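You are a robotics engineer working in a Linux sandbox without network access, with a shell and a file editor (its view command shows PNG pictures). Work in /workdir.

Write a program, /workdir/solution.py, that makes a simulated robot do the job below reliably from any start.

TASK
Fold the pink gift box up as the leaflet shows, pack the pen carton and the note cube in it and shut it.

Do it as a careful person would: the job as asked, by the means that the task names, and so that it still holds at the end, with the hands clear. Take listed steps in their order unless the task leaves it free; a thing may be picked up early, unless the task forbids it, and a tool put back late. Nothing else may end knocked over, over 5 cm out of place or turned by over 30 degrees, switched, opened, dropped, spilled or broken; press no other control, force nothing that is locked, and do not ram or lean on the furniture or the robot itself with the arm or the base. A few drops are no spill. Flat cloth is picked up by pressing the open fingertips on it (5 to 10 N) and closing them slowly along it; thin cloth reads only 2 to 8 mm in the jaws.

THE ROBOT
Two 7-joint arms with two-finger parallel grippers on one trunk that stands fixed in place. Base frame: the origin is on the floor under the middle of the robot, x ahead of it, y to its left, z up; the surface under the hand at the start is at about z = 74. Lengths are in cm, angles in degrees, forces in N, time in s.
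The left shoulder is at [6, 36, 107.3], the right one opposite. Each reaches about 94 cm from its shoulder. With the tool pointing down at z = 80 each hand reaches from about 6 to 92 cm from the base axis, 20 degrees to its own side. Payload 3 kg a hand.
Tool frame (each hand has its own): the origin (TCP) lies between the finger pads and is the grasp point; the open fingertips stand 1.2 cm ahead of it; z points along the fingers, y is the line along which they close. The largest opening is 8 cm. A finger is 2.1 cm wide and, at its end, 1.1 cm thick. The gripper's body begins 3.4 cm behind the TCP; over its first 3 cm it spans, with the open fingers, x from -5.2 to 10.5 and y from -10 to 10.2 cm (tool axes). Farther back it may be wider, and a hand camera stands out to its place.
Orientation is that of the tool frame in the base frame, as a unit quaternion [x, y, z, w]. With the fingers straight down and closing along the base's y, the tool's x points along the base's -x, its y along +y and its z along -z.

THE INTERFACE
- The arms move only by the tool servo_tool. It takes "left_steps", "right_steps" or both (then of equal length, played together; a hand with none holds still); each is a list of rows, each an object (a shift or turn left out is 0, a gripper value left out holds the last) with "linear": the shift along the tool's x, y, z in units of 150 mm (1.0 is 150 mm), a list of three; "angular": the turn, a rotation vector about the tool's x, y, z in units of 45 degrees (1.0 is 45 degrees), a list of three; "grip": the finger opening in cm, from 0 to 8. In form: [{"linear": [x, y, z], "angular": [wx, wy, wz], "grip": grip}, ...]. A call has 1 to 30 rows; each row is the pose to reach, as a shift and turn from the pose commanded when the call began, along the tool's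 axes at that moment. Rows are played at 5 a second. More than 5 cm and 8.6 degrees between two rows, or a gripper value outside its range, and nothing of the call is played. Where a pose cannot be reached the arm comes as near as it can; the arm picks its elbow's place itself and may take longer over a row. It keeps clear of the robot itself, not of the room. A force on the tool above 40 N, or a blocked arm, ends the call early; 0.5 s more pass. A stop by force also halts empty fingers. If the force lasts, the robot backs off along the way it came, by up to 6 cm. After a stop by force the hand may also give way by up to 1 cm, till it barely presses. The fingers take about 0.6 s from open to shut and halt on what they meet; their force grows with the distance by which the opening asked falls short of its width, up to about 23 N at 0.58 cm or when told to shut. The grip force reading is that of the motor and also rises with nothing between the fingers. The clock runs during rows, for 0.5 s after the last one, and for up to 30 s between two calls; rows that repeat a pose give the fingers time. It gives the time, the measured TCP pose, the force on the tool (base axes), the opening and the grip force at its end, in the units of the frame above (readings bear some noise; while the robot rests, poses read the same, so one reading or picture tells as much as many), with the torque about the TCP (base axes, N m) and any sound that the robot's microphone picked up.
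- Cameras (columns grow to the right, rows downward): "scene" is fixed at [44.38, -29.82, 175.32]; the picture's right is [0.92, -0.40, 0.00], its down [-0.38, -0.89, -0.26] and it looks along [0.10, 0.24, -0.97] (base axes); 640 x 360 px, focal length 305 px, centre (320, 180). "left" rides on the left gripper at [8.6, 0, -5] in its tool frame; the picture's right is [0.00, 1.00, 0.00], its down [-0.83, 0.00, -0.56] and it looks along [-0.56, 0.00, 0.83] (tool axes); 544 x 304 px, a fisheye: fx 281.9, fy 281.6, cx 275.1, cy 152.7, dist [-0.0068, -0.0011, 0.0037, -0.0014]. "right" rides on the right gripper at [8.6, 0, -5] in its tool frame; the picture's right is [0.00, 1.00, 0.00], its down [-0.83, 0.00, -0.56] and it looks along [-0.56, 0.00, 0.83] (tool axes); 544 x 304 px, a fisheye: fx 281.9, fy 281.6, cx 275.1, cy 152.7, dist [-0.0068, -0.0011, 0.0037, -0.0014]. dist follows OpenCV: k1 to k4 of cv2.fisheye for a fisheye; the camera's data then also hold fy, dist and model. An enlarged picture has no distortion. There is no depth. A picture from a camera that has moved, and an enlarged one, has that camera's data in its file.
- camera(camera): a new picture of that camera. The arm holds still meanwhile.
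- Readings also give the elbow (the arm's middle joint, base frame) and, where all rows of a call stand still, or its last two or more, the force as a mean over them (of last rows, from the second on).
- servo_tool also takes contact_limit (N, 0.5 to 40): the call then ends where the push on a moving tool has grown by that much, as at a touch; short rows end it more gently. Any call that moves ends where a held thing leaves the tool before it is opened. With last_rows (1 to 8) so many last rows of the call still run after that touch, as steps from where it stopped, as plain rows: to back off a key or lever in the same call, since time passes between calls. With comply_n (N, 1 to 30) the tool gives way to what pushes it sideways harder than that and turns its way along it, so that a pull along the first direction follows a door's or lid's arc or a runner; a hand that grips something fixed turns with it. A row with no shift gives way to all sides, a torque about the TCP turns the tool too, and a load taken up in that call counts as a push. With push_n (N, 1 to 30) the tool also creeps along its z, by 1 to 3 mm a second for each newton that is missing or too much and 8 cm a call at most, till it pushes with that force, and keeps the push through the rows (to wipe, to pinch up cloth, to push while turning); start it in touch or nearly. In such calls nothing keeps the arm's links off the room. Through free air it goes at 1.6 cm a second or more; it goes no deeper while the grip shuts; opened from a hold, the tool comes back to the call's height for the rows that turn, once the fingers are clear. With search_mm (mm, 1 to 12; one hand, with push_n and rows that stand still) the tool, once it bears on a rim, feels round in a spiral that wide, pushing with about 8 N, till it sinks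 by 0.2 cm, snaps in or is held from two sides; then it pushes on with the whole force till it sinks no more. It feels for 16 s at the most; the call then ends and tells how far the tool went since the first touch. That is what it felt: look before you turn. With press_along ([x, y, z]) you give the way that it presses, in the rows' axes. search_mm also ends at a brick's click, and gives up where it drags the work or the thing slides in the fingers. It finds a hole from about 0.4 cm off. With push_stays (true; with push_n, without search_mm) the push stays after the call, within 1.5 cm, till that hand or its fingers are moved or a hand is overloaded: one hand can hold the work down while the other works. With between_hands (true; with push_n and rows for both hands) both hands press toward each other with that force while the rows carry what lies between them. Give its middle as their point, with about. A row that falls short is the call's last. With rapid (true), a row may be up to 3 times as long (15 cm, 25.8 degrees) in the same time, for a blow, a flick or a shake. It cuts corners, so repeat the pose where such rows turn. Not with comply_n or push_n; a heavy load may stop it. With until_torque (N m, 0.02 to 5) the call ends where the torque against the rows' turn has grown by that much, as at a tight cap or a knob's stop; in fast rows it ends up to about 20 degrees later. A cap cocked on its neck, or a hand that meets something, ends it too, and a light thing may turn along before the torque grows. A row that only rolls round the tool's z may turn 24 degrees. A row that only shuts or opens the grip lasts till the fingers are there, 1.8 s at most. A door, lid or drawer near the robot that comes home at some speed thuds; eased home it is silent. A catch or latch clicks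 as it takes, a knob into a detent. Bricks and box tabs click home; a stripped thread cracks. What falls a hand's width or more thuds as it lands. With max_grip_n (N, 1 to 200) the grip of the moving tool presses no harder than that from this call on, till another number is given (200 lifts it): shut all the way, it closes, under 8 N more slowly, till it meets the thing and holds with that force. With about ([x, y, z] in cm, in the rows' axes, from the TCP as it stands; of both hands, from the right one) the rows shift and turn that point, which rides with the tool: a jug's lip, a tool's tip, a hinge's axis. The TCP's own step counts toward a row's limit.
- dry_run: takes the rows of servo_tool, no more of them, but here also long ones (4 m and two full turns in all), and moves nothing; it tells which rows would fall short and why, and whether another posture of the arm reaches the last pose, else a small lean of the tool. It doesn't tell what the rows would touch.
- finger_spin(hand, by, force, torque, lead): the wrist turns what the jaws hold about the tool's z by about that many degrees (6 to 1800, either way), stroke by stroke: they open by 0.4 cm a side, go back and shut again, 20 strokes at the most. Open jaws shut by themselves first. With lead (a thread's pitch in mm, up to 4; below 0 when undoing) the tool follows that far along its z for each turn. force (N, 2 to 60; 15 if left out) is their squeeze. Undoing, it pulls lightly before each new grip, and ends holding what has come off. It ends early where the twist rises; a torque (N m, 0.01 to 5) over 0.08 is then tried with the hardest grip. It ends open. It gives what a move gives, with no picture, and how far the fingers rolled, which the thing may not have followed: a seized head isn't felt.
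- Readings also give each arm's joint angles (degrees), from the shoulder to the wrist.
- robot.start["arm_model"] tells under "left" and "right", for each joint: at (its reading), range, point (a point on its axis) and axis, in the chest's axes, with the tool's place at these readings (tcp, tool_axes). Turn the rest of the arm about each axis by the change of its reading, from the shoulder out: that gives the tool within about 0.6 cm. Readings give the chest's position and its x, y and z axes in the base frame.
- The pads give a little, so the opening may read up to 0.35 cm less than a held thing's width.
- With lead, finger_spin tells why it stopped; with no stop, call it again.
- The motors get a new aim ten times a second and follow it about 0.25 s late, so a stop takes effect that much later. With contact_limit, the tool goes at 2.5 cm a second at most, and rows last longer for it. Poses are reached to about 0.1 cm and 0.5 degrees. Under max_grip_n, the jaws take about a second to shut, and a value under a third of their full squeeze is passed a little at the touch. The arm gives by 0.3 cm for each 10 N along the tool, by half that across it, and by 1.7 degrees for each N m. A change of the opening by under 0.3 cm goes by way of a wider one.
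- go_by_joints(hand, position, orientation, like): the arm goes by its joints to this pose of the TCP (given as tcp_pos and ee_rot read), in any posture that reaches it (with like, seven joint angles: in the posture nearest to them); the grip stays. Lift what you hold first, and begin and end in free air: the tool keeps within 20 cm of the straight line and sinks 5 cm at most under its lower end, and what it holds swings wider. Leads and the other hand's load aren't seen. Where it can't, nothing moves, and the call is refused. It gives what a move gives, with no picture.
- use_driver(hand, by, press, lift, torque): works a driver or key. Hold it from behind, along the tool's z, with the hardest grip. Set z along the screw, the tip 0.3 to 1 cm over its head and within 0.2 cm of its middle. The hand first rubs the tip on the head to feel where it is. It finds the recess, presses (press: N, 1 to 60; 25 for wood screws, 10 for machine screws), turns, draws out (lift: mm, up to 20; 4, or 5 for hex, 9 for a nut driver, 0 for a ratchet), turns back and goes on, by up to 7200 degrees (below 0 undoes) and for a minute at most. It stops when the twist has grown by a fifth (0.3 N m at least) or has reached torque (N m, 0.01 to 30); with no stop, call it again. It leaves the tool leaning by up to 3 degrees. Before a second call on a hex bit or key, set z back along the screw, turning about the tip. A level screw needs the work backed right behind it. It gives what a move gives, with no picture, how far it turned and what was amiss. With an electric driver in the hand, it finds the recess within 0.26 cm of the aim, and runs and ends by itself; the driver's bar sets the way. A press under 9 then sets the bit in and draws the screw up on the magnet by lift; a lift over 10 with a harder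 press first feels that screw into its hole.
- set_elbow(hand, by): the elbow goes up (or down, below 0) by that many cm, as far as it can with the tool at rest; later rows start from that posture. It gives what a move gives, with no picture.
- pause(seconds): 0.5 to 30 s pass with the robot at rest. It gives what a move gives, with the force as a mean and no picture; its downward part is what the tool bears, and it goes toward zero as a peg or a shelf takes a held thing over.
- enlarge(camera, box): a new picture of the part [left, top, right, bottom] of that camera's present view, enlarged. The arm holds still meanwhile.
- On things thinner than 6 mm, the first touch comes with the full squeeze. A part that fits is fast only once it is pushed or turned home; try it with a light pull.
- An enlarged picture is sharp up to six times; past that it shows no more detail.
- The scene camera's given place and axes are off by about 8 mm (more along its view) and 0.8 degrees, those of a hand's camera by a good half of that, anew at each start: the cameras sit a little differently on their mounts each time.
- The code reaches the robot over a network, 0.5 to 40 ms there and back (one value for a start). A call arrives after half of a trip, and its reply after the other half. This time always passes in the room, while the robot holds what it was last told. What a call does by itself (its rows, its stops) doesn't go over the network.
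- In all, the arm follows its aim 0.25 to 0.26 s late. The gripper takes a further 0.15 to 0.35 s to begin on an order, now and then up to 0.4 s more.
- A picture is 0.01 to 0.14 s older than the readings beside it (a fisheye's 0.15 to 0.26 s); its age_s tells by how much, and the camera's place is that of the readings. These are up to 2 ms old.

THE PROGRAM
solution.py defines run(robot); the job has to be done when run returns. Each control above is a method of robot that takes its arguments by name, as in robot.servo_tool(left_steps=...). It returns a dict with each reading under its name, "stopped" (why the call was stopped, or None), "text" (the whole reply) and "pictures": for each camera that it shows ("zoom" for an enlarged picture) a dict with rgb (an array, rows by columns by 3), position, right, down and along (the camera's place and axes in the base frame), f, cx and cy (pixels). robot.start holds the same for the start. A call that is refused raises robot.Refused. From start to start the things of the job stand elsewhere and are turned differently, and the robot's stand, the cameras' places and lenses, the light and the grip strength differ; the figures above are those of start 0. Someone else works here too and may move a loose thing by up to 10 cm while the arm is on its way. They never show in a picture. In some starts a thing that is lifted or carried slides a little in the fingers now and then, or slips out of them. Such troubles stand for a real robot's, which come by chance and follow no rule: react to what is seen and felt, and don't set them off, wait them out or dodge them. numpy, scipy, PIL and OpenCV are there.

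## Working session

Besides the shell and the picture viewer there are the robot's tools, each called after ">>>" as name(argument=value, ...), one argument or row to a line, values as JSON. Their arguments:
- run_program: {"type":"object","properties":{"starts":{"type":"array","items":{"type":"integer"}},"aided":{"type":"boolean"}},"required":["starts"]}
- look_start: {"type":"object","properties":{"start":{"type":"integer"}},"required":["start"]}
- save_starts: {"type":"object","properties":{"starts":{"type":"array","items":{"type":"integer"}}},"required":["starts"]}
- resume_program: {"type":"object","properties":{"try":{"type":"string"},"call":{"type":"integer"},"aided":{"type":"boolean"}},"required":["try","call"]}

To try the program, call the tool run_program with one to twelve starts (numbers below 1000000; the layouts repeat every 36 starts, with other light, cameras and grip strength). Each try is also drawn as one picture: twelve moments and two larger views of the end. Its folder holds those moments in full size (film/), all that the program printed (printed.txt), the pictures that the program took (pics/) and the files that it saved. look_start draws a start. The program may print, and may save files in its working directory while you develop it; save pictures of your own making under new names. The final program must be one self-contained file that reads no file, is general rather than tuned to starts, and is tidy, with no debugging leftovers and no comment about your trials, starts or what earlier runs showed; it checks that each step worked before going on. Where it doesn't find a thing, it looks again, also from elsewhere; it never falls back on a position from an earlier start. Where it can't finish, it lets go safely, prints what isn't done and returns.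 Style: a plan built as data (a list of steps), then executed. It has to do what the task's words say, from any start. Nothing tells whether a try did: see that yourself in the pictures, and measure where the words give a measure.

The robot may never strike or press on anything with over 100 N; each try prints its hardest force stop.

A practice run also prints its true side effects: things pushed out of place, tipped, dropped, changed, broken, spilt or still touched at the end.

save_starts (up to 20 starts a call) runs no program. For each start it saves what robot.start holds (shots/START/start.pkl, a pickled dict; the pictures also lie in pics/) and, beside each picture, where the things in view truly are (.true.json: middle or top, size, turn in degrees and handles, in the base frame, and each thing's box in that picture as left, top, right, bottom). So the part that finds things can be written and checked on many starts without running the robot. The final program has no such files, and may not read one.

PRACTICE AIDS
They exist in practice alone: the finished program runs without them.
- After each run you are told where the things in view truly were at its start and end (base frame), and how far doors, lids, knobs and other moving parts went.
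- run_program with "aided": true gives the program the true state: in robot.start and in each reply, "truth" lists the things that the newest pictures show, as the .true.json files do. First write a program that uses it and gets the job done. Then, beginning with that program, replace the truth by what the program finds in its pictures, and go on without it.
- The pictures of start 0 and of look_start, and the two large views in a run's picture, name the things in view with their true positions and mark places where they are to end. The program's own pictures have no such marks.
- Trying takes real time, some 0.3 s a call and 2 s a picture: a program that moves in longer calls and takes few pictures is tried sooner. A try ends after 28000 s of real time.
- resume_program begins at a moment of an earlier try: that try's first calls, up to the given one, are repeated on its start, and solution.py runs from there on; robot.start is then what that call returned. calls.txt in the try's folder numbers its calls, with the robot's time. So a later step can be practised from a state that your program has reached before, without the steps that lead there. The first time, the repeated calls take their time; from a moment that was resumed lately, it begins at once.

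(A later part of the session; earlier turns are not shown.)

>>> run_program(
  starts=[100,101,102,103,104,105,106,107,108,109,110,111],
  aided=false,
)

```text
start 100: the program ran to its end; ended at 744 s after 345 calls; force stops 0; side effects: none; picture: runs/095_start100/film.png
truly, at the start (base frame, cm): pink gift box middle [57.4, 11.3, 74.1], turned -177.0 degrees; pen carton middle [52.8, 36.2, 74.8], turned 166.0 degrees; pink gift box inside top [57.4, 10.9, 74.3], turned -177.0 degrees; note cube middle [52.8, -39.0, 75.2], turned 169.0 degrees; pink gift box tuck flap middle [58.5, -13.9, 74.1], turned to -0.0 degrees (shut 90.0, open 0.0); pink gift box lid middle [58.2, -5.8, 74.1], turned to -0.0 degrees (shut 90.0, open 0.0); pink gift box right lid wing middle [47.5, -6.4, 74.1], turned to 0.0 degrees (shut 90.0, open 0.0); pink gift box left lid wing middle [68.9, -5.5, 74.1], turned to 0.0 degrees (shut 90.0, open 0.0); pink gift box back wall middle [57.8, 2.7, 74.1], turned to -0.0 degrees (shut 90.0, open 0.0); pink gift box right back ear middle [45.7, 2.3, 74.1], turned to 0.0 degrees (shut 90.0, open 0.0); pink gift box left back ear middle [69.9, 3.3, 74.1], turned to 0.0 degrees (shut 90.0, open 0.0); pink gift box front wall middle [57.0, 19.9, 74.1], turned to 0.0 degrees (shut 90.0, open 0.0); pink gift box right front ear middle [44.9, 19.3, 74.1], turned to -0.0 degrees (shut 90.0, open 0.0); pink gift box left front ear middle [69.1, 20.4, 74.1], turned to -0.0 degrees (shut 90.0, open 0.0); pink gift box right outer wall middle [44.8, 10.8, 74.1], turned to -0.0 degrees (shut 90.0, open 0.0); pink gift box left outer wall middle [70.0, 11.9, 74.1], turned to -0.0 degrees (shut 90.0, open 0.0)
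truly, at the end (base frame, cm): pink gift box right wall top middle [52.6, -10.8, 79.7], turned to 81.3 degrees (shut 90.0, open 0.0); pink gift box left wall top middle [52.5, 8.3, 79.7], turned to 81.4 degrees (shut 90.0, open 0.0); pink gift box right outer wall middle [52.6, -11.1, 76.9], turned to 89.6 degrees (shut 90.0, open 0.0); pink gift box left outer wall middle [52.5, 8.6, 76.9], turned to 89.6 degrees (shut 90.0, open 0.0); pink gift box right inner wall middle [52.6, -10.4, 77.1], turned to 97.9 degrees (shut 90.0, open 0.0); pink gift box right lid wing middle [52.6, -9.7, 77.4], turned to 95.6 degrees (shut 90.0, open 0.0); pink gift box left inner wall middle [52.5, 7.9, 77.0], turned to 97.7 degrees (shut 90.0, open 0.0); pink gift box lid middle [52.6, -1.2, 79.4], turned to 90.9 degrees (shut 90.0, open 0.0); pink gift box front wall middle [46.6, -1.3, 76.9], turned to 89.0 degrees (shut 90.0, open 0.0); pink gift box tuck flap middle [46.9, -1.3, 76.8], turned to 88.6 degrees (shut 90.0, open 0.0); header sign middle [53.5, -57.5, 78.8], turned 0.0 degrees; pink gift box back wall middle [58.4, -1.2, 76.9], turned to 91.4 degrees (shut 90.0, open 0.0); sign holder middle [53.5, -57.5, 75.0], turned -90.0 degrees; hook ticket middle [65.6, 55.0, 77.0], turned -90.0 degrees; hook ticket middle [69.2, 55.0, 77.0], turned -90.0 degrees; crayon box middle [54.1, 63.5, 79.7], turned -84.0 degrees
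truly, parts that move: pink gift box tuck flap turns from 90 (shut) to 0 (open) degrees: -0 at the start, -0 to 113.9 on the way, 88.6 at the end; pink gift box lid turns from 90 (shut) to 0 (open) degrees: -0 at the start, -71.2 to 90.9 on the way, 90.9 at the end; pink gift box right lid wing turns from 90 (shut) to 0 (open) degrees: 0 at the start, 0 to 172 on the way, 95.6 at the end; pink gift box left lid wing turns from 90 (shut) to 0 (open) degrees: 0 at the start, 0 to 172 on the way, 94 at the end; pink gift box back wall turns from 90 (shut) to 0 (open) degrees: -0 at the start, -0 to 137.1 on the way, 91.4 at the end; pink gift box right back ear turns from 90 (shut) to 0 (open) degrees: 0 at the start, -3.8 to 136.1 on the way, 89.5 at the end; pink gift box left back ear turns from 90 (shut) to 0 (open) degrees: 0 at the start, -1.2 to 106.2 on the way, 89.5 at the end; pink gift box front wall turns from 90 (shut) to 0 (open) degrees: 0 at the start, 0 to 137.6 on the way, 89 at the end
The box is folded, packed and shut.

start 101: the program ran to its end; ended at 706 s after 331 calls; force stops 0; side effects: none; picture: runs/095_start101/film.png
truly, at the start (base frame, cm): pink gift box middle [53.3, 4.2, 74.1], turned -72.0 degrees; pen carton middle [72.6, 31.4, 74.8], turned 121.0 degrees; pink gift box inside top [53.7, 4.3, 74.3], turned -72.0 degrees; note cube middle [73.0, -12.4, 75.2], turned -31.0 degrees; pink gift box right front ear middle [48.9, -9.9, 74.1], turned to -0.0 degrees (shut 90.0, open 0.0); pink gift box right wall top middle [58.1, -10.7, 74.1], turned to 0.0 degrees (shut 90.0, open 0.0); pink gift box right outer wall middle [57.1, -7.8, 74.1], turned to -0.0 degrees (shut 90.0, open 0.0); pink gift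 box right inner wall middle [59.0, -13.6, 74.1], turned to 0.0 degrees (shut 90.0, open 0.0); pink gift box left inner wall middle [47.6, 22.0, 74.1], turned to 0.0 degrees (shut 90.0, open 0.0); pink gift box left wall top middle [48.5, 19.1, 74.1], turned to 0.0 degrees (shut 90.0, open 0.0); pink gift box left outer wall middle [49.4, 16.2, 74.1], turned to -0.0 degrees (shut 90.0, open 0.0); pink gift box front wall middle [45.1, 1.6, 74.1], turned to 0.0 degrees (shut 90.0, open 0.0); pink gift box left front ear middle [41.5, 13.1, 74.1], turned to -0.0 degrees (shut 90.0, open 0.0); pink gift box left back ear middle [57.7, 18.3, 74.1], turned to 0.0 degrees (shut 90.0, open 0.0); pink gift box right back ear middle [65.1, -4.7, 74.1], turned to 0.0 degrees (shut 90.0, open 0.0); pink gift box back wall middle [61.5, 6.8, 74.1], turned to -0.0 degrees (shut 90.0, open 0.0)
truly, at the end (base frame, cm): pink gift box right wall top middle [54.1, -9.7, 79.7], turned to 80.4 degrees (shut 90.0, open 0.0); pink gift box left wall top middle [54.0, 9.3, 79.7], turned to 81.1 degrees (shut 90.0, open 0.0); pink gift box right outer wall middle [54.1, -10.1, 76.9], turned to 89.6 degrees (shut 90.0, open 0.0); pink gift box left outer wall middle [54.0, 9.6, 76.9], turned to 89.6 degrees (shut 90.0, open 0.0); pink gift box right inner wall middle [54.1, -9.3, 77.1], turned to 98.8 degrees (shut 90.0, open 0.0); pink gift box left inner wall middle [54.0, 8.9, 77.1], turned to 98.0 degrees (shut 90.0, open 0.0); pink gift box right lid wing middle [54.1, -8.8, 77.4], turned to 94.1 degrees (shut 90.0, open 0.0); header sign middle [58.5, -52.5, 78.8], turned 0.0 degrees; pink gift box lid middle [54.1, -0.2, 79.4], turned to 90.9 degrees (shut 90.0, open 0.0); pink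 gift box front wall middle [48.1, -0.2, 76.9], turned to 89.0 degrees (shut 90.0, open 0.0); pink gift box tuck flap middle [48.4, -0.2, 76.8], turned to 88.6 degrees (shut 90.0, open 0.0); sign holder middle [58.5, -52.5, 75.0], turned -90.0 degrees; pink gift box back wall middle [59.9, -0.2, 76.9], turned to 91.4 degrees (shut 90.0, open 0.0); square bagged notepad middle [56.5, -64.0, 79.6], turned -90.0 degrees; small bagged notepad middle [48.5, -64.0, 78.4], turned -90.0 degrees; small bagged notepad middle [52.5, -64.0, 78.4], turned -90.0 degrees
truly, parts that move: pink gift box right front ear turns from 90 (shut) to 0 (open) degrees: -0 at the start, -8.8 to 137.4 on the way, 89.5 at the end; pink gift box right wall top turns from 90 (shut) to 0 (open) degrees: 0 at the start, -0.3 to 99.3 on the way, 80.4 at the end; pink gift box right outer wall turns from 90 (shut) to 0 (open) degrees: -0 at the start, -0 to 90.4 on the way, 89.6 at the end; pink gift box right inner wall turns from 90 (shut) to 0 (open) degrees: 0 at the start, 0 to 108.4 on the way, 98.8 at the end; pink gift box left inner wall turns from 90 (shut) to 0 (open) degrees: 0 at the start, 0 to 109.4 on the way, 98 at the end; pink gift box left wall top turns from 90 (shut) to 0 (open) degrees: 0 at the start, 0 to 98 on the way, 81.1 at the end; pink gift box left outer wall turns from 90 (shut) to 0 (open) degrees: -0 at the start, -0 to 90.1 on the way, 89.6 at the end; pink gift box front wall turns from 90 (shut) to 0 (open) degrees: 0 at the start, 0 to 140.4 on the way, 89 at the end
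The box is folded, packed and shut.

start 102: the program ran to its end; ended at 711 s after 333 calls; force stops 0; side effects: none; picture: runs/095_start102/film.png
truly, at the start (base frame, cm): pink gift box middle [39.9, 9.7, 74.1], turned -99.0 degrees; pen carton middle [51.0, 39.9, 74.8], turned 87.0 degrees; pink gift box inside top [40.3, 9.6, 74.3], turned -99.0 degrees; note cube middle [50.2, -28.3, 75.2], turned -79.0 degrees; pink gift box right lid wing middle [55.4, -3.5, 74.1], turned to 0.0 degrees (shut 90.0, open 0.0); pink gift box right back ear middle [46.5, -3.6, 74.1], turned to 0.0 degrees (shut 90.0, open 0.0); pink gift box left inner wall middle [42.7, 28.2, 74.1], turned to 0.0 degrees (shut 90.0, open 0.0); pink gift box left wall top middle [42.3, 25.2, 74.1], turned to 0.0 degrees (shut 90.0, open 0.0); pink gift box left back ear middle [50.1, 20.4, 74.1], turned to 0.0 degrees (shut 90.0, open 0.0); pink gift box left outer wall middle [41.8, 22.1, 74.1], turned to -0.0 degrees (shut 90.0, open 0.0); pink gift box lid middle [56.9, 7.1, 74.1], turned to -0.0 degrees (shut 90.0, open 0.0); pink gift box tuck flap middle [64.9, 5.9, 74.1], turned to -0.0 degrees (shut 90.0, open 0.0); pink gift box right inner wall middle [37.1, -8.8, 74.1], turned to 0.0 degrees (shut 90.0, open 0.0); pink gift box right wall top middle [37.6, -5.8, 74.1], turned to 0.0 degrees (shut 90.0, open 0.0); pink gift box left lid wing middle [58.6, 17.7, 74.1], turned to 0.0 degrees (shut 90.0, open 0.0); pink gift box left front ear middle [33.3, 22.9, 74.1], turned to -0.0 degrees (shut 90.0, open 0.0)
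truly, at the end (base frame, cm): pink gift box left wall top middle [46.4, 13.9, 79.7], turned to 80.9 degrees (shut 90.0, open 0.0); pink gift box right wall top middle [46.7, -5.1, 79.7], turned to 81.4 degrees (shut 90.0, open 0.0); pink gift box left outer wall middle [46.4, 14.2, 76.9], turned to 89.6 degrees (shut 90.0, open 0.0); pink gift box right outer wall middle [46.7, -5.5, 76.9], turned to 89.6 degrees (shut 90.0, open 0.0); pink gift box left inner wall middle [46.4, 13.5, 77.1], turned to 98.2 degrees (shut 90.0, open 0.0); pink gift box right inner wall middle [46.6, -4.7, 77.0], turned to 97.8 degrees (shut 90.0, open 0.0); pink gift box right lid wing middle [46.6, -4.1, 77.4], turned to 95.3 degrees (shut 90.0, open 0.0); header sign middle [48.5, -47.5, 78.8], turned 0.0 degrees; pink gift box lid middle [46.5, 4.4, 79.4], turned to 90.9 degrees (shut 90.0, open 0.0); pink gift box front wall middle [40.6, 4.3, 76.9], turned to 89.0 degrees (shut 90.0, open 0.0); pink gift box tuck flap middle [40.9, 4.3, 76.8], turned to 88.6 degrees (shut 90.0, open 0.0); sign holder middle [48.5, -47.5, 75.0], turned -90.0 degrees; pink gift box back wall middle [52.3, 4.5, 76.9], turned to 91.4 degrees (shut 90.0, open 0.0); square bagged notepad middle [46.5, -59.0, 79.6], turned -90.0 degrees; small bagged notepad middle [42.5, -59.0, 78.4], turned -90.0 degrees; square bagged notepad middle [50.5, -59.0, 79.6], turned -90.0 degrees
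truly, parts that move: pink gift box right lid wing turns from 90 (shut) to 0 (open) degrees: 0 at the start, -0.7 to 172 on the way, 95.3 at the end; pink gift box right back ear turns from 90 (shut) to 0 (open) degrees: 0 at the start, -4.1 to 136.6 on the way, 89.5 at the end; pink gift box left inner wall turns from 90 (shut) to 0 (open) degrees: 0 at the start, 0 to 109.5 on the way, 98.2 at the end; pink gift box left wall top turns from 90 (shut) to 0 (open) degrees: 0 at the start, 0 to 98.7 on the way, 80.9 at the end; pink gift box left back ear turns from 90 (shut) to 0 (open) degrees: 0 at the start, -1.2 to 106 on the way, 89.5 at the end; pink gift box left outer wall turns from 90 (shut) to 0 (open) degrees: -0 at the start, -0 to 90 on the way, 89.6 at the end; pink gift box lid turns from 90 (shut) to 0 (open) degrees: -0 at the start, -71.7 to 90.9 on the way, 90.9 at the end; pink gift box tuck flap turns from 90 (shut) to 0 (open) degrees: -0 at the start, -0 to 112.9 on the way, 88.6 at the end
The box is folded, packed and shut.

start 103: the program ran to its end; ended at 694 s after 332 calls; force stops 0; side effects: none; picture: runs/095_start103/film.png
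truly, at the start (base frame, cm): pink gift box middle [60.9, -3.5, 74.1], turned -81.0 degrees; pen carton middle [75.2, 21.3, 74.8], turned -19.0 degrees; pink gift box inside top [61.3, -3.4, 74.3], turned -81.0 degrees; note cube middle [85.9, -19.0, 75.2], turned 11.0 degrees; pink gift box left inner wall middle [58.0, 15.0, 74.1], turned to 0.0 degrees (shut 90.0, open 0.0); pink gift box left wall top middle [58.4, 12.0, 74.1], turned to 0.0 degrees (shut 90.0, open 0.0); pink gift box right front ear middle [54.3, -16.8, 74.1], turned to -0.0 degrees (shut 90.0, open 0.0); pink gift box left outer wall middle [58.9, 9.0, 74.1], turned to -0.0 degrees (shut 90.0, open 0.0); pink gift box right inner wall middle [63.8, -22.0, 74.1], turned to 0.0 degrees (shut 90.0, open 0.0); pink gift box right wall top middle [63.3, -19.0, 74.1], turned to 0.0 degrees (shut 90.0, open 0.0); pink gift box right outer wall middle [62.8, -15.9, 74.1], turned to -0.0 degrees (shut 90.0, open 0.0); pink gift box left back ear middle [67.4, 9.8, 74.1], turned to 0.0 degrees (shut 90.0, open 0.0); pink gift box left front ear middle [50.6, 7.1, 74.1], turned to -0.0 degrees (shut 90.0, open 0.0); pink gift box front wall middle [52.4, -4.8, 74.1], turned to 0.0 degrees (shut 90.0, open 0.0); pink gift box right back ear middle [71.2, -14.1, 74.1], turned to 0.0 degrees (shut 90.0, open 0.0); pink gift box left lid wing middle [76.3, 9.8, 74.1], turned to 0.0 degrees (shut 90.0, open 0.0)
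truly, at the end (base frame, cm): pink gift box left wall top middle [54.9, 9.3, 79.7], turned to 81.2 degrees (shut 90.0, open 0.0); pink gift box right wall top middle [55.3, -9.7, 79.7], turned to 80.9 degrees (shut 90.0, open 0.0); pink gift box left outer wall middle [54.9, 9.7, 76.9], turned to 89.6 degrees (shut 90.0, open 0.0); pink gift box right outer wall middle [55.3, -10.0, 76.9], turned to 89.6 degrees (shut 90.0, open 0.0); pink gift box left inner wall middle [54.9, 8.9, 77.1], turned to 98.0 degrees (shut 90.0, open 0.0); pink gift box right inner wall middle [55.3, -9.3, 77.1], turned to 98.3 degrees (shut 90.0, open 0.0); pink gift box right lid wing middle [55.2, -8.7, 77.4], turned to 94.1 degrees (shut 90.0, open 0.0); pink gift box lid middle [55.1, -0.2, 79.4], turned to 90.9 degrees (shut 90.0, open 0.0); pink gift box front wall middle [49.2, -0.3, 76.9], turned to 89.0 degrees (shut 90.0, open 0.0); pink gift box tuck flap middle [49.5, -0.3, 76.8], turned to 88.6 degrees (shut 90.0, open 0.0); pink gift box back wall middle [60.9, -0.1, 76.9], turned to 91.4 degrees (shut 90.0, open 0.0); crayon box middle [69.1, 58.5, 79.7], turned -84.0 degrees; hook ticket middle [80.6, 50.0, 77.0], turned -90.0 degrees; header sign middle [68.5, -62.5, 78.8], turned 0.0 degrees
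truly, parts that move: pink gift box left inner wall turns from 90 (shut) to 0 (open) degrees: 0 at the start, 0 to 110.1 on the way, 98 at the end; pink gift box left wall top turns from 90 (shut) to 0 (open) degrees: 0 at the start, 0 to 98.7 on the way, 81.2 at the end; pink gift box right front ear turns from 90 (shut) to 0 (open) degrees: -0 at the start, -6.6 to 136.1 on the way, 89.5 at the end; pink gift box left outer wall turns from 90 (shut) to 0 (open) degrees: -0 at the start, -0 to 90 on the way, 89.6 at the end; pink gift box right inner wall turns from 90 (shut) to 0 (open) degrees: 0 at the start, 0 to 110.5 on the way, 98.3 at the end; pink gift box right wall top turns from 90 (shut) to 0 (open) degrees: 0 at the start, -0.3 to 99.4 on the way, 80.9 at the end; pink gift box right outer wall turns from 90 (shut) to 0 (open) degrees: -0 at the start, -0 to 90.4 on the way, 89.6 at the end; pink gift box left back ear turns from 90 (shut) to 0 (open) degrees: 0 at the start, -1.2 to 108 on the way, 89.5 at the end
The box is folded, packed and shut.

start 104: the program ran to its end; ended at 694 s after 323 calls; force stops 0; side effects: none; picture: runs/095_start104/film.png
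truly, at the start (base frame, cm): pink gift box middle [55.4, -10.7, 74.1], turned -87.0 degrees; pen carton middle [51.4, 26.5, 74.8], turned -127.0 degrees; pink gift box inside top [55.8, -10.7, 74.3], turned -87.0 degrees; note cube middle [45.5, -38.2, 75.2], turned 71.0 degrees; pink gift box left inner wall middle [54.5, 8.0, 74.1], turned to 0.0 degrees (shut 90.0, open 0.0); pink gift box right inner wall middle [56.2, -29.4, 74.1], turned to 0.0 degrees (shut 90.0, open 0.0); pink gift box right wall top middle [56.1, -26.4, 74.1], turned to 0.0 degrees (shut 90.0, open 0.0); pink gift box left wall top middle [54.6, 4.9, 74.1], turned to 0.0 degrees (shut 90.0, open 0.0); pink gift box right outer wall middle [56.0, -23.3, 74.1], turned to -0.0 degrees (shut 90.0, open 0.0); pink gift box right back ear middle [64.4, -22.4, 74.1], turned to 0.0 degrees (shut 90.0, open 0.0); pink gift box left outer wall middle [54.8, 1.9, 74.1], turned to -0.0 degrees (shut 90.0, open 0.0); pink gift box left back ear middle [63.3, 1.7, 74.1], turned to 0.0 degrees (shut 90.0, open 0.0); pink gift box right front ear middle [47.4, -23.2, 74.1], turned to -0.0 degrees (shut 90.0, open 0.0); pink gift box left front ear middle [46.3, 1.0, 74.1], turned to -0.0 degrees (shut 90.0, open 0.0); pink gift box right lid wing middle [73.1, -20.6, 74.1], turned to 0.0 degrees (shut 90.0, open 0.0); pink gift box left lid wing middle [72.1, 0.8, 74.1], turned to 0.0 degrees (shut 90.0, open 0.0)
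truly, at the end (base frame, cm): pink gift box right wall top middle [54.6, -9.9, 79.7], turned to 81.4 degrees (shut 90.0, open 0.0); pink gift box left wall top middle [54.5, 9.1, 79.7], turned to 81.5 degrees (shut 90.0, open 0.0); pink gift box right outer wall middle [54.6, -10.2, 76.9], turned to 89.6 degrees (shut 90.0, open 0.0); pink gift box left outer wall middle [54.5, 9.5, 76.9], turned to 89.6 degrees (shut 90.0, open 0.0); pink gift box right inner wall middle [54.6, -9.5, 77.0], turned to 97.8 degrees (shut 90.0, open 0.0); pink gift box right lid wing middle [54.5, -9.0, 77.4], turned to 93.1 degrees (shut 90.0, open 0.0); pink gift box left inner wall middle [54.5, 8.8, 77.0], turned to 97.7 degrees (shut 90.0, open 0.0); pink gift box lid middle [54.6, -0.4, 79.4], turned to 90.9 degrees (shut 90.0, open 0.0); pink gift box front wall middle [48.6, -0.4, 76.9], turned to 89.0 degrees (shut 90.0, open 0.0); pink gift box tuck flap middle [48.9, -0.4, 76.8], turned to 88.6 degrees (shut 90.0, open 0.0); pink gift box back wall middle [60.4, -0.4, 76.9], turned to 91.4 degrees (shut 90.0, open 0.0); hook ticket middle [70.6, 50.0, 77.0], turned -90.0 degrees; crayon box middle [59.1, 58.5, 79.7], turned -84.0 degrees; hook ticket middle [74.2, 50.0, 77.0], turned -90.0 degrees; ticket holder middle [74.1, 50.0, 74.9], turned -90.0 degrees; header sign middle [58.5, -62.5, 78.8], turned 0.0 degrees
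truly, parts that move: pink gift box left inner wall turns from 90 (shut) to 0 (open) degrees: 0 at the start, 0 to 108.6 on the way, 97.7 at the end; pink gift box right inner wall turns from 90 (shut) to 0 (open) degrees: 0 at the start, 0 to 107.2 on the way, 97.8 at the end; pink gift box right wall top turns from 90 (shut) to 0 (open) degrees: 0 at the start, -0.3 to 99.1 on the way, 81.4 at the end; pink gift box left wall top turns from 90 (shut) to 0 (open) degrees: 0 at the start, 0 to 98.7 on the way, 81.5 at the end; pink gift box right outer wall turns from 90 (shut) to 0 (open) degrees: -0 at the start, -0 to 90.4 on the way, 89.6 at the end; pink gift box right back ear turns from 90 (shut) to 0 (open) degrees: 0 at the start, -3.8 to 134.7 on the way, 89.5 at the end; pink gift box left outer wall turns from 90 (shut) to 0 (open) degrees: -0 at the start, -0 to 90 on the way, 89.6 at the end; pink gift box left back ear turns from 90 (shut) to 0 (open) degrees: 0 at the start, -1.1 to 107.2 on the way, 89.5 at the end
The box is folded, packed and shut.

start 105: the program ran to its end; ended at 721 s after 341 calls; force stops 0; side effects: none; picture: runs/095_start105/film.png
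truly, at the start (base frame, cm): pink gift box middle [62.9, 4.7, 74.1], turned -134.0 degrees; pen carton middle [73.8, 40.8, 74.8], turned -73.0 degrees; pink gift box inside top [63.1, 4.4, 74.3], turned -134.0 degrees; note cube middle [63.9, -26.3, 75.2], turned -30.0 degrees; pink gift box left front ear middle [65.1, 19.3, 74.1], turned to -0.0 degrees (shut 90.0, open 0.0); pink gift box front wall middle [56.7, 10.7, 74.1], turned to 0.0 degrees (shut 90.0, open 0.0); pink gift box right lid wing middle [67.8, -15.0, 74.1], turned to 0.0 degrees (shut 90.0, open 0.0); pink gift box left outer wall middle [71.6, 13.8, 74.1], turned to -0.0 degrees (shut 90.0, open 0.0); pink gift box left wall top middle [73.8, 16.0, 74.1], turned to 0.0 degrees (shut 90.0, open 0.0); pink gift box right back ear middle [60.6, -9.9, 74.1], turned to 0.0 degrees (shut 90.0, open 0.0); pink gift box left inner wall middle [75.9, 18.2, 74.1], turned to 0.0 degrees (shut 90.0, open 0.0); pink gift box lid middle [75.2, -7.2, 74.1], turned to -0.0 degrees (shut 90.0, open 0.0); pink gift box tuck flap middle [81.0, -12.9, 74.1], turned to -0.0 degrees (shut 90.0, open 0.0); pink gift box back wall middle [69.1, -1.3, 74.1], turned to -0.0 degrees (shut 90.0, open 0.0); pink gift box right outer wall middle [54.1, -4.3, 74.1], turned to -0.0 degrees (shut 90.0, open 0.0); pink gift box right wall top middle [51.9, -6.6, 74.1], turned to 0.0 degrees (shut 90.0, open 0.0)
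truly, at the end (base frame, cm): pink gift box right wall top middle [55.2, -8.8, 79.7], turned to 81.5 degrees (shut 90.0, open 0.0); pink gift box left wall top middle [53.7, 10.2, 79.7], turned to 81.1 degrees (shut 90.0, open 0.0); pink gift box right outer wall middle [55.2, -9.1, 76.9], turned to 89.6 degrees (shut 90.0, open 0.0); pink gift box left outer wall middle [53.7, 10.6, 76.9], turned to 89.6 degrees (shut 90.0, open 0.0); pink gift box right inner wall middle [55.1, -8.4, 77.0], turned to 97.7 degrees (shut 90.0, open 0.0); pink gift box right lid wing middle [55.0, -7.8, 77.4], turned to 95.3 degrees (shut 90.0, open 0.0); pink gift box left inner wall middle [53.7, 9.8, 77.1], turned to 98.0 degrees (shut 90.0, open 0.0); pink gift box lid middle [54.5, 0.7, 79.4], turned to 90.9 degrees (shut 90.0, open 0.0); pink gift box front wall middle [48.5, 0.3, 76.9], turned to 89.0 degrees (shut 90.0, open 0.0); pink gift box tuck flap middle [48.8, 0.3, 76.8], turned to 88.6 degrees (shut 90.0, open 0.0); pink gift box back wall middle [60.3, 1.2, 76.9], turned to 91.4 degrees (shut 90.0, open 0.0); header sign middle [63.5, -57.5, 78.8], turned 0.0 degrees; sign holder middle [63.5, -57.5, 75.0], turned -90.0 degrees; crayon box middle [64.1, 63.5, 79.7], turned -84.0 degrees; hook ticket middle [75.6, 55.0, 77.0], turned -90.0 degrees
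truly, parts that move: pink gift box left front ear turns from 90 (shut) to 0 (open) degrees: -0 at the start, -2.9 to 113.3 on the way, 89.5 at the end; pink gift box front wall turns from 90 (shut) to 0 (open) degrees: 0 at the start, 0 to 136.7 on the way, 89 at the end; pink gift box right lid wing turns from 90 (shut) to 0 (open) degrees: 0 at the start, -0.2 to 172 on the way, 95.3 at the end; pink gift box left outer wall turns from 90 (shut) to 0 (open) degrees: -0 at the start, -0 to 90.1 on the way, 89.6 at the end; pink gift box left wall top turns from 90 (shut) to 0 (open) degrees: 0 at the start, -0.1 to 97.9 on the way, 81.1 at the end; pink gift box right back ear turns from 90 (shut) to 0 (open) degrees: 0 at the start, -4 to 135.5 on the way, 89.5 at the end; pink gift box left inner wall turns from 90 (shut) to 0 (open) degrees: 0 at the start, 0 to 110.3 on the way, 98 at the end; pink gift box lid turns from 90 (shut) to 0 (open) degrees: -0 at the start, -70.3 to 90.9 on the way, 90.9 at the end
The box is folded, packed and shut.

start 106: the program ran to its end; ended at 679 s after 320 calls; force stops 0; side effects: none; picture: runs/095_start106/film.png
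truly, at the start (base frame, cm): pink gift box middle [54.3, 9.5, 74.1], turned -85.0 degrees; pen carton middle [60.4, 41.7, 74.8], turned -156.0 degrees; pink gift box inside top [54.7, 9.6, 74.3], turned -85.0 degrees; note cube middle [70.4, -8.2, 75.2], turned -147.0 degrees; pink gift box left inner wall middle [52.8, 28.2, 74.1], turned to 0.0 degrees (shut 90.0, open 0.0); pink gift box left wall top middle [53.0, 25.2, 74.1], turned to 0.0 degrees (shut 90.0, open 0.0); pink gift box left outer wall middle [53.3, 22.1, 74.1], turned to -0.0 degrees (shut 90.0, open 0.0); pink gift box left front ear middle [44.8, 20.9, 74.1], turned to -0.0 degrees (shut 90.0, open 0.0); pink gift box right back ear middle [63.8, -1.8, 74.1], turned to 0.0 degrees (shut 90.0, open 0.0); pink gift box right inner wall middle [55.9, -9.1, 74.1], turned to 0.0 degrees (shut 90.0, open 0.0); pink gift box right wall top middle [55.6, -6.1, 74.1], turned to 0.0 degrees (shut 90.0, open 0.0); pink gift box left back ear middle [61.8, 22.3, 74.1], turned to 0.0 degrees (shut 90.0, open 0.0); pink gift box right lid wing middle [72.5, 0.3, 74.1], turned to 0.0 degrees (shut 90.0, open 0.0); pink gift box right outer wall middle [55.4, -3.0, 74.1], turned to -0.0 degrees (shut 90.0, open 0.0); pink gift box left lid wing middle [70.7, 21.6, 74.1], turned to 0.0 degrees (shut 90.0, open 0.0); pink gift box right front ear middle [46.9, -3.2, 74.1], turned to -0.0 degrees (shut 90.0, open 0.0)
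truly, at the end (base frame, cm): pink gift box right wall top middle [54.3, -0.8, 79.7], turned to 80.9 degrees (shut 90.0, open 0.0); pink gift box left wall top middle [54.2, 18.3, 79.7], turned to 81.2 degrees (shut 90.0, open 0.0); pink gift box right outer wall middle [54.3, -1.1, 76.9], turned to 89.6 degrees (shut 90.0, open 0.0); pink gift box left outer wall middle [54.2, 18.6, 76.9], turned to 89.6 degrees (shut 90.0, open 0.0); pink gift box right inner wall middle [54.3, -0.4, 77.1], turned to 98.3 degrees (shut 90.0, open 0.0); pink gift box left inner wall middle [54.2, 17.9, 77.1], turned to 98.0 degrees (shut 90.0, open 0.0); pink gift box right lid wing middle [54.3, 0.2, 77.4], turned to 95.2 degrees (shut 90.0, open 0.0); header sign middle [58.5, -42.5, 78.8], turned 0.0 degrees; pink gift box lid middle [54.4, 8.8, 79.4], turned to 91.8 degrees (shut 90.0, open 0.0); pink gift box front wall middle [48.3, 8.7, 76.9], turned to 89.7 degrees (shut 90.0, open 0.0); pink gift box tuck flap middle [48.7, 8.7, 76.8], turned to 87.7 degrees (shut 90.0, open 0.0); sign holder middle [58.5, -42.5, 75.0], turned -90.0 degrees; pink gift box back wall middle [60.1, 8.8, 76.9], turned to 90.6 degrees (shut 90.0, open 0.0); square bagged notepad middle [56.5, -54.0, 79.6], turned -90.0 degrees; small bagged notepad middle [48.5, -54.0, 78.4], turned -90.0 degrees; small bagged notepad middle [52.5, -54.0, 78.4], turned -90.0 degrees
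truly, parts that move: pink gift box left inner wall turns from 90 (shut) to 0 (open) degrees: 0 at the start, 0 to 109.6 on the way, 98 at the end; pink gift box left wall top turns from 90 (shut) to 0 (open) degrees: 0 at the start, 0 to 98.4 on the way, 81.2 at the end; pink gift box left outer wall turns from 90 (shut) to 0 (open) degrees: -0 at the start, -0 to 90 on the way, 89.6 at the end; pink gift box left front ear turns from 90 (shut) to 0 (open) degrees: -0 at the start, -8.6 to 114.4 on the way, 89.5 at the end; pink gift box right back ear turns from 90 (shut) to 0 (open) degrees: 0 at the start, -3.8 to 137.4 on the way, 89.5 at the end; pink gift box right inner wall turns from 90 (shut) to 0 (open) degrees: 0 at the start, 0 to 108.3 on the way, 98.3 at the end; pink gift box right wall top turns from 90 (shut) to 0 (open) degrees: 0 at the start, -0.3 to 99.4 on the way, 80.9 at the end; pink gift box left back ear turns from 90 (shut) to 0 (open) degrees: 0 at the start, -1.1 to 106.3 on the way, 89.5 at the end
The box is folded, packed and shut.

start 107: the program ran to its end; ended at 767 s after 367 calls; force stops 0; side effects: none; picture: runs/095_start107/film.png
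truly, at the start (base frame, cm): pink gift box middle [46.3, 7.2, 74.1], turned -55.0 degrees; pen carton middle [44.6, 39.0, 74.8], turned -176.0 degrees; pink gift box inside top [46.6, 7.4, 74.3], turned -55.0 degrees; note cube middle [42.3, -15.6, 75.2], turned -54.0 degrees; pink gift box right inner wall middle [57.0, -8.2, 74.1], turned to 0.0 degrees (shut 90.0, open 0.0); pink gift box right front ear middle [46.2, -7.6, 74.1], turned to -0.0 degrees (shut 90.0, open 0.0); pink gift box right wall top middle [55.2, -5.7, 74.1], turned to 0.0 degrees (shut 90.0, open 0.0); pink gift box right outer wall middle [53.5, -3.1, 74.1], turned to -0.0 degrees (shut 90.0, open 0.0); pink gift box right back ear middle [60.2, 2.2, 74.1], turned to 0.0 degrees (shut 90.0, open 0.0); pink gift box front wall middle [39.2, 2.3, 74.1], turned to 0.0 degrees (shut 90.0, open 0.0); pink gift box left back ear middle [46.3, 22.0, 74.1], turned to 0.0 degrees (shut 90.0, open 0.0); pink gift box left lid wing middle [54.3, 25.9, 74.1], turned to 0.0 degrees (shut 90.0, open 0.0); pink gift box left inner wall middle [35.5, 22.5, 74.1], turned to 0.0 degrees (shut 90.0, open 0.0); pink gift box left wall top middle [37.3, 20.1, 74.1], turned to 0.0 degrees (shut 90.0, open 0.0); pink gift box left outer wall middle [39.0, 17.5, 74.1], turned to -0.0 degrees (shut 90.0, open 0.0); pink gift box back wall middle [53.4, 12.2, 74.1], turned to -0.0 degrees (shut 90.0, open 0.0)
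truly, at the end (base frame, cm): pink gift box left wall top middle [50.4, 13.5, 79.7], turned to 81.1 degrees (shut 90.0, open 0.0); pink gift box right wall top middle [50.2, -5.5, 79.7], turned to 82.2 degrees (shut 90.0, open 0.0); pink gift box left outer wall middle [50.4, 13.9, 76.9], turned to 89.6 degrees (shut 90.0, open 0.0); pink gift box right outer wall middle [50.2, -5.8, 76.9], turned to 89.5 degrees (shut 90.0, open 0.0); pink gift box left inner wall middle [50.4, 13.2, 77.1], turned to 98.0 degrees (shut 90.0, open 0.0); pink gift box right inner wall middle [50.2, -5.1, 77.0], turned to 97.0 degrees (shut 90.0, open 0.0); pink gift box right lid wing middle [50.3, -4.5, 77.4], turned to 94.7 degrees (shut 90.0, open 0.0); header sign middle [48.5, -47.5, 78.8], turned 0.0 degrees; pink gift box lid middle [50.4, 4.0, 79.4], turned to 91.6 degrees (shut 90.0, open 0.0); sign holder middle [48.5, -47.5, 75.0], turned -90.0 degrees; pink gift box front wall middle [44.4, 4.1, 76.9], turned to 89.7 degrees (shut 90.0, open 0.0); pink gift box tuck flap middle [44.7, 4.1, 76.8], turned to 87.9 degrees (shut 90.0, open 0.0); pink gift box back wall middle [56.2, 4.0, 76.9], turned to 90.8 degrees (shut 90.0, open 0.0); square bagged notepad middle [46.5, -59.0, 79.6], turned -90.0 degrees; square bagged notepad middle [50.5, -59.0, 79.6], turned -90.0 degrees; tall bagged notepad middle [54.5, -59.0, 81.2], turned -90.0 degrees
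truly, parts that move: pink gift box right inner wall turns from 90 (shut) to 0 (open) degrees: 0 at the start, 0 to 110.8 on the way, 97 at the end; pink gift box right front ear turns from 90 (shut) to 0 (open) degrees: -0 at the start, -10 to 142.8 on the way, 89.5 at the end; pink gift box right wall top turns from 90 (shut) to 0 (open) degrees: 0 at the start, -0.4 to 99.3 on the way, 82.2 at the end; pink gift box right outer wall turns from 90 (shut) to 0 (open) degrees: -0 at the start, -0 to 90.3 on the way, 89.5 at the end; pink gift box right back ear turns from 90 (shut) to 0 (open) degrees: 0 at the start, -3.7 to 137.7 on the way, 89.5 at the end; pink gift box front wall turns from 90 (shut) to 0 (open) degrees: 0 at the start, 0 to 141 on the way, 89.7 at the end; pink gift box left back ear turns from 90 (shut) to 0 (open) degrees: 0 at the start, -1.1 to 108.7 on the way, 89.5 at the end; pink gift box left lid wing turns from 90 (shut) to 0 (open) degrees: 0 at the start, 0 to 172 on the way, 96 at the end
The box is folded, packed and shut.

start 108: the program ran to its end; ended at 694 s after 326 calls; force stops 0; side effects: none; picture: runs/095_start108/film.png
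truly, at the start (base frame, cm): pink gift box middle [61.7, -3.5, 74.1], turned -118.0 degrees; pen carton middle [63.6, 27.3, 74.8], turned -48.0 degrees; pink gift box inside top [62.0, -3.7, 74.3], turned -118.0 degrees; note cube middle [65.4, -44.6, 75.2], turned 3.0 degrees; pink gift box right back ear middle [63.4, -18.2, 74.1], turned to 0.0 degrees (shut 90.0, open 0.0); pink gift box right inner wall middle [52.8, -20.0, 74.1], turned to 0.0 degrees (shut 90.0, open 0.0); pink gift box right wall top middle [54.2, -17.3, 74.1], turned to 0.0 degrees (shut 90.0, open 0.0); pink gift box right lid wing middle [71.8, -21.2, 74.1], turned to 0.0 degrees (shut 90.0, open 0.0); pink gift box right outer wall middle [55.7, -14.6, 74.1], turned to -0.0 degrees (shut 90.0, open 0.0); pink gift box left front ear middle [59.9, 11.2, 74.1], turned to -0.0 degrees (shut 90.0, open 0.0); pink gift box front wall middle [54.1, 0.6, 74.1], turned to 0.0 degrees (shut 90.0, open 0.0); pink gift box back wall middle [69.3, -7.6, 74.1], turned to -0.0 degrees (shut 90.0, open 0.0); pink gift box right front ear middle [48.4, -10.1, 74.1], turned to -0.0 degrees (shut 90.0, open 0.0); pink gift box lid middle [76.8, -11.7, 74.1], turned to -0.0 degrees (shut 90.0, open 0.0); pink gift box left outer wall middle [67.7, 7.6, 74.1], turned to -0.0 degrees (shut 90.0, open 0.0); pink gift box left wall top middle [69.1, 10.3, 74.1], turned to 0.0 degrees (shut 90.0, open 0.0)
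truly, at the end (base frame, cm): pink gift box left wall top middle [56.7, 9.2, 79.7], turned to 80.8 degrees (shut 90.0, open 0.0); pink gift box right wall top middle [56.6, -9.9, 79.7], turned to 80.9 degrees (shut 90.0, open 0.0); pink gift box left outer wall middle [56.7, 9.5, 76.9], turned to 89.6 degrees (shut 90.0, open 0.0); pink gift box right outer wall middle [56.6, -10.2, 76.9], turned to 89.6 degrees (shut 90.0, open 0.0); pink gift box left inner wall middle [56.7, 8.8, 77.1], turned to 98.3 degrees (shut 90.0, open 0.0); pink gift box right inner wall middle [56.6, -9.5, 77.1], turned to 98.3 degrees (shut 90.0, open 0.0); pink gift box right lid wing middle [56.6, -8.9, 77.4], turned to 94.2 degrees (shut 90.0, open 0.0); pink gift box lid middle [56.7, -0.3, 79.4], turned to 90.9 degrees (shut 90.0, open 0.0); pink gift box front wall middle [50.7, -0.3, 76.9], turned to 89.1 degrees (shut 90.0, open 0.0); pink gift box back wall middle [62.5, -0.4, 76.9], turned to 91.4 degrees (shut 90.0, open 0.0); crayon box middle [69.1, 58.5, 79.7], turned -84.0 degrees; hook ticket middle [80.6, 50.0, 77.0], turned -90.0 degrees; header sign middle [68.5, -62.5, 78.8], turned 0.0 degrees
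truly, parts that move: pink gift box right back ear turns from 90 (shut) to 0 (open) degrees: 0 at the start, -3.8 to 137.7 on the way, 89.5 at the end; pink gift box right inner wall turns from 90 (shut) to 0 (open) degrees: 0 at the start, 0 to 109.8 on the way, 98.3 at the end; pink gift box right wall top turns from 90 (shut) to 0 (open) degrees: 0 at the start, -0.3 to 99.4 on the way, 80.9 at the end; pink gift box right lid wing turns from 90 (shut) to 0 (open) degrees: 0 at the start, -0.5 to 172 on the way, 94.2 at the end; pink gift box right outer wall turns from 90 (shut) to 0 (open) degrees: -0 at the start, -0 to 90.4 on the way, 89.6 at the end; pink gift box left front ear turns from 90 (shut) to 0 (open) degrees: -0 at the start, -5.4 to 115.7 on the way, 89.5 at the end; pink gift box front wall turns from 90 (shut) to 0 (open) degrees: 0 at the start, 0 to 138.4 on the way, 89.1 at the end; pink gift box back wall turns from 90 (shut) to 0 (open) degrees: -0 at the start, -0 to 137.1 on the way, 91.4 at the end
The box is folded, packed and shut.

start 109: the program ran to its end; ended at 714 s after 338 calls; force stops 0; side effects: none; picture: runs/095_start109/film.png
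truly, at the start (base frame, cm): pink gift box middle [61.4, 15.4, 74.1], turned -133.0 degrees; pen carton middle [57.4, 44.2, 74.8], turned -43.0 degrees; pink gift box inside top [61.7, 15.2, 74.3], turned -133.0 degrees; note cube middle [56.7, -11.3, 75.2], turned 112.0 degrees; pink gift box right lid wing middle [66.9, -4.1, 74.1], turned to 0.0 degrees (shut 90.0, open 0.0); pink gift box right back ear middle [59.5, 0.8, 74.1], turned to 0.0 degrees (shut 90.0, open 0.0); pink gift box right inner wall middle [48.8, 1.7, 74.1], turned to 0.0 degrees (shut 90.0, open 0.0); pink gift box right wall top middle [50.8, 3.9, 74.1], turned to 0.0 degrees (shut 90.0, open 0.0); pink gift box right outer wall middle [52.9, 6.2, 74.1], turned to -0.0 degrees (shut 90.0, open 0.0); pink gift box lid middle [74.1, 3.8, 74.1], turned to -0.0 degrees (shut 90.0, open 0.0); pink gift box front wall middle [55.1, 21.3, 74.1], turned to 0.0 degrees (shut 90.0, open 0.0); pink gift box back wall middle [67.8, 9.6, 74.1], turned to -0.0 degrees (shut 90.0, open 0.0); pink gift box tuck flap middle [80.0, -1.7, 74.1], turned to -0.0 degrees (shut 90.0, open 0.0); pink gift box left front ear middle [63.4, 30.1, 74.1], turned to -0.0 degrees (shut 90.0, open 0.0); pink gift box right front ear middle [47.0, 12.3, 74.1], turned to -0.0 degrees (shut 90.0, open 0.0); pink gift box left outer wall middle [70.0, 24.7, 74.1], turned to -0.0 degrees (shut 90.0, open 0.0)
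truly, at the end (base frame, cm): pink gift box left wall top middle [54.6, 13.7, 79.7], turned to 81.6 degrees (shut 90.0, open 0.0); pink gift box right wall top middle [54.8, -5.3, 79.7], turned to 81.1 degrees (shut 90.0, open 0.0); pink gift box left outer wall middle [54.5, 14.1, 76.9], turned to 89.6 degrees (shut 90.0, open 0.0); pink gift box right outer wall middle [54.8, -5.6, 76.9], turned to 89.6 degrees (shut 90.0, open 0.0); pink gift box left inner wall middle [54.6, 13.4, 77.0], turned to 97.6 degrees (shut 90.0, open 0.0); pink gift box right inner wall middle [54.8, -4.9, 77.1], turned to 98.0 degrees (shut 90.0, open 0.0); pink gift box right lid wing middle [54.8, -4.3, 77.4], turned to 94.9 degrees (shut 90.0, open 0.0); pink gift box lid middle [54.8, 4.2, 79.4], turned to 91.3 degrees (shut 90.0, open 0.0); header sign middle [63.5, -47.5, 78.8], turned 0.0 degrees; pink gift box front wall middle [48.8, 4.1, 76.9], turned to 89.5 degrees (shut 90.0, open 0.0); pink gift box back wall middle [60.5, 4.3, 76.9], turned to 91.0 degrees (shut 90.0, open 0.0); sign holder middle [63.5, -47.5, 75.0], turned -90.0 degrees; small bagged notepad middle [53.5, -59.0, 78.4], turned -90.0 degrees; small bagged notepad middle [57.5, -59.0, 78.4], turned -90.0 degrees; square bagged notepad middle [61.5, -59.0, 79.6], turned -90.0 degrees; square bagged notepad middle [65.5, -59.0, 79.6], turned -90.0 degrees
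truly, parts that move: pink gift box right lid wing turns from 90 (shut) to 0 (open) degrees: 0 at the start, 0 to 172 on the way, 94.9 at the end; pink gift box right back ear turns from 90 (shut) to 0 (open) degrees: 0 at the start, -3.9 to 135.6 on the way, 89.5 at the end; pink gift box right inner wall turns from 90 (shut) to 0 (open) degrees: 0 at the start, 0 to 109.1 on the way, 98 at the end; pink gift box right wall top turns from 90 (shut) to 0 (open) degrees: 0 at the start, -0.3 to 99.1 on the way, 81.1 at the end; pink gift box right outer wall turns from 90 (shut) to 0 (open) degrees: -0 at the start, -0 to 90.4 on the way, 89.6 at the end; pink gift box lid turns from 90 (shut) to 0 (open) degrees: -0 at the start, -68.8 to 91.4 on the way, 91.3 at the end; pink gift box front wall turns from 90 (shut) to 0 (open) degrees: 0 at the start, 0 to 138.8 on the way, 89.5 at the end; pink gift box back wall turns from 90 (shut) to 0 (open) degrees: -0 at the start, -0 to 137.1 on the way, 91 at the end
The box is folded, packed and shut.

start 110: the program ran to its end; ended at 729 s after 348 calls; force stops 0; side effects: none; picture: runs/095_start110/film.png
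truly, at the start (base frame, cm): pink gift box middle [60.8, -9.7, 74.1], turned -23.0 degrees; pen carton middle [59.5, 21.8, 74.8], turned 34.0 degrees; pink gift box inside top [60.9, -9.4, 74.3], turned -23.0 degrees; note cube middle [47.5, -47.9, 75.2], turned 109.0 degrees; pink gift box left back ear middle [52.9, 2.8, 74.1], turned to 0.0 degrees (shut 90.0, open 0.0); pink gift box left lid wing middle [57.5, 10.4, 74.1], turned to 0.0 degrees (shut 90.0, open 0.0); pink gift box left inner wall middle [43.5, -2.5, 74.1], turned to 0.0 degrees (shut 90.0, open 0.0); pink gift box left wall top middle [46.3, -3.7, 74.1], turned to 0.0 degrees (shut 90.0, open 0.0); pink gift box left outer wall middle [49.1, -4.9, 74.1], turned to -0.0 degrees (shut 90.0, open 0.0); pink gift box back wall middle [64.1, -1.7, 74.1], turned to -0.0 degrees (shut 90.0, open 0.0); pink gift box lid middle [67.4, 6.1, 74.1], turned to -0.0 degrees (shut 90.0, open 0.0); pink gift box left front ear middle [46.3, -12.9, 74.1], turned to -0.0 degrees (shut 90.0, open 0.0); pink gift box tuck flap middle [70.5, 13.6, 74.1], turned to -0.0 degrees (shut 90.0, open 0.0); pink gift box front wall middle [57.5, -17.7, 74.1], turned to 0.0 degrees (shut 90.0, open 0.0); pink gift box right lid wing middle [77.3, 2.1, 74.1], turned to 0.0 degrees (shut 90.0, open 0.0); pink gift box right front ear middle [68.7, -22.2, 74.1], turned to -0.0 degrees (shut 90.0, open 0.0)
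truly, at the end (base frame, cm): pink gift box left wall top middle [54.4, 9.5, 79.7], turned to 81.0 degrees (shut 90.0, open 0.0); pink gift box right wall top middle [54.3, -9.5, 79.7], turned to 81.1 degrees (shut 90.0, open 0.0); pink gift box left outer wall middle [54.4, 9.8, 76.9], turned to 89.6 degrees (shut 90.0, open 0.0); pink gift box right outer wall middle [54.3, -9.9, 76.9], turned to 89.6 degrees (shut 90.0, open 0.0); pink gift box left inner wall middle [54.4, 9.1, 77.1], turned to 98.2 degrees (shut 90.0, open 0.0); pink gift box right inner wall middle [54.3, -9.1, 77.1], turned to 98.1 degrees (shut 90.0, open 0.0); pink gift box right lid wing middle [54.3, -8.5, 77.4], turned to 94.9 degrees (shut 90.0, open 0.0); pink gift box lid middle [54.4, 0.0, 79.4], turned to 90.9 degrees (shut 90.0, open 0.0); pink gift box front wall middle [48.4, 0.0, 76.9], turned to 89.0 degrees (shut 90.0, open 0.0); pink gift box back wall middle [60.2, 0.0, 76.9], turned to 91.4 degrees (shut 90.0, open 0.0); hook ticket middle [70.6, 50.0, 77.0], turned -90.0 degrees; crayon box middle [59.1, 58.5, 79.7], turned -84.0 degrees; hook ticket middle [74.2, 50.0, 77.0], turned -90.0 degrees; ticket holder middle [74.1, 50.0, 74.9], turned -90.0 degrees; header sign middle [58.5, -62.5, 78.8], turned 0.0 degrees; hook ticket middle [77.8, 50.0, 77.0], turned -90.0 degrees
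truly, parts that move: pink gift box left back ear turns from 90 (shut) to 0 (open) degrees: 0 at the start, -1.2 to 107.8 on the way, 89.5 at the end; pink gift box left lid wing turns from 90 (shut) to 0 (open) degrees: 0 at the start, 0 to 172 on the way, 94.9 at the end; pink gift box left inner wall turns from 90 (shut) to 0 (open) degrees: 0 at the start, 0 to 109.5 on the way, 98.2 at the end; pink gift box left wall top turns from 90 (shut) to 0 (open) degrees: 0 at the start, 0 to 98.7 on the way, 81 at the end; pink gift box left outer wall turns from 90 (shut) to 0 (open) degrees: -0 at the start, -0 to 90.3 on the way, 89.6 at the end; pink gift box back wall turns from 90 (shut) to 0 (open) degrees: -0 at the start, -0 to 137.1 on the way, 91.4 at the end; pink gift box lid turns from 90 (shut) to 0 (open) degrees: -0 at the start, -70.5 to 90.9 on the way, 90.9 at the end; pink gift box left front ear turns from 90 (shut) to 0 (open) degrees: -0 at the start, -7 to 117.8 on the way, 89.5 at the end
The box is folded, packed and shut.

start 111: the program ran to its end; ended at 734 s after 352 calls; force stops 0; side effects: none; picture: runs/095_start111/film.png
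truly, at the start (base frame, cm): pink gift box middle [65.2, 25.0, 74.1], turned 176.0 degrees; pen carton middle [59.5, 45.7, 74.8], turned -177.0 degrees; pink gift box inside top [65.2, 24.6, 74.3], turned 176.0 degrees; note cube middle [51.1, -14.9, 75.2], turned 163.0 degrees; pink gift box tuck flap middle [63.6, -0.3, 74.1], turned to -0.0 degrees (shut 90.0, open 0.0); pink gift box lid middle [64.1, 7.9, 74.1], turned to -0.0 degrees (shut 90.0, open 0.0); pink gift box right lid wing middle [53.4, 8.4, 74.1], turned to 0.0 degrees (shut 90.0, open 0.0); pink gift box left lid wing middle [74.8, 7.1, 74.1], turned to 0.0 degrees (shut 90.0, open 0.0); pink gift box right front ear middle [53.7, 34.2, 74.1], turned to -0.0 degrees (shut 90.0, open 0.0); pink gift box back wall middle [64.7, 16.3, 74.1], turned to -0.0 degrees (shut 90.0, open 0.0); pink gift box right inner wall middle [46.5, 26.1, 74.1], turned to -0.0 degrees (shut 90.0, open 0.0); pink gift box right wall top middle [49.5, 25.9, 74.1], turned to -0.0 degrees (shut 90.0, open 0.0); pink gift box right back ear middle [52.6, 17.2, 74.1], turned to 0.0 degrees (shut 90.0, open 0.0); pink gift box right outer wall middle [52.6, 25.7, 74.1], turned to -0.0 degrees (shut 90.0, open 0.0); pink gift box front wall middle [65.7, 33.6, 74.1], turned to 0.0 degrees (shut 90.0, open 0.0); pink gift box left back ear middle [76.7, 15.7, 74.1], turned to 0.0 degrees (shut 90.0, open 0.0)
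truly, at the end (base frame, cm): pink gift box left wall top middle [54.3, 18.5, 79.7], turned to 80.7 degrees (shut 90.0, open 0.0); pink gift box right wall top middle [54.4, -0.5, 79.7], turned to 80.7 degrees (shut 90.0, open 0.0); pink gift box left outer wall middle [54.3, 18.9, 76.9], turned to 89.6 degrees (shut 90.0, open 0.0); pink gift box right outer wall middle [54.4, -0.8, 76.9], turned to 89.6 degrees (shut 90.0, open 0.0); pink gift box left inner wall middle [54.3, 18.1, 77.1], turned to 98.5 degrees (shut 90.0, open 0.0); pink gift box right inner wall middle [54.4, -0.1, 77.1], turned to 98.4 degrees (shut 90.0, open 0.0); pink gift box right lid wing middle [54.3, 0.5, 77.4], turned to 95.1 degrees (shut 90.0, open 0.0); pink gift box lid middle [54.4, 9.0, 79.4], turned to 90.9 degrees (shut 90.0, open 0.0); header sign middle [63.5, -42.5, 78.8], turned 0.0 degrees; pink gift box front wall middle [48.4, 9.0, 76.9], turned to 89.0 degrees (shut 90.0, open 0.0); pink gift box tuck flap middle [48.7, 9.0, 76.8], turned to 88.6 degrees (shut 90.0, open 0.0); pink gift box back wall middle [60.2, 9.0, 76.9], turned to 91.4 degrees (shut 90.0, open 0.0); sign holder middle [63.5, -42.5, 75.0], turned -90.0 degrees; small bagged notepad middle [53.5, -54.0, 78.4], turned -90.0 degrees; small bagged notepad middle [57.5, -54.0, 78.4], turned -90.0 degrees; square bagged notepad middle [61.5, -54.0, 79.6], turned -90.0 degrees
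truly, parts that move: pink gift box tuck flap turns from 90 (shut) to 0 (open) degrees: -0 at the start, -0 to 116 on the way, 88.6 at the end; pink gift box lid turns from 90 (shut) to 0 (open) degrees: -0 at the start, -70.9 to 90.9 on the way, 90.9 at the end; pink gift box right lid wing turns from 90 (shut) to 0 (open) degrees: 0 at the start, 0 to 172 on the way, 95.1 at the end; pink gift box left lid wing turns from 90 (shut) to 0 (open) degrees: 0 at the start, 0 to 172 on the way, 95 at the end; pink gift box right front ear turns from 90 (shut) to 0 (open) degrees: -0 at the start, -7.3 to 138.2 on the way, 89.5 at the end; pink gift box back wall turns from 90 (shut) to 0 (open) degrees: -0 at the start, -0 to 137.2 on the way, 91.4 at the end; pink gift box right inner wall turns from 90 (shut) to 0 (open) degrees: -0 at the start, -0 to 110.2 on the way, 98.4 at the end; pink gift box right wall top turns from 90 (shut) to 0 (open) degrees: -0 at the start, -0.3 to 99.2 on the way, 80.7 at the end
The box is folded, packed and shut.
```

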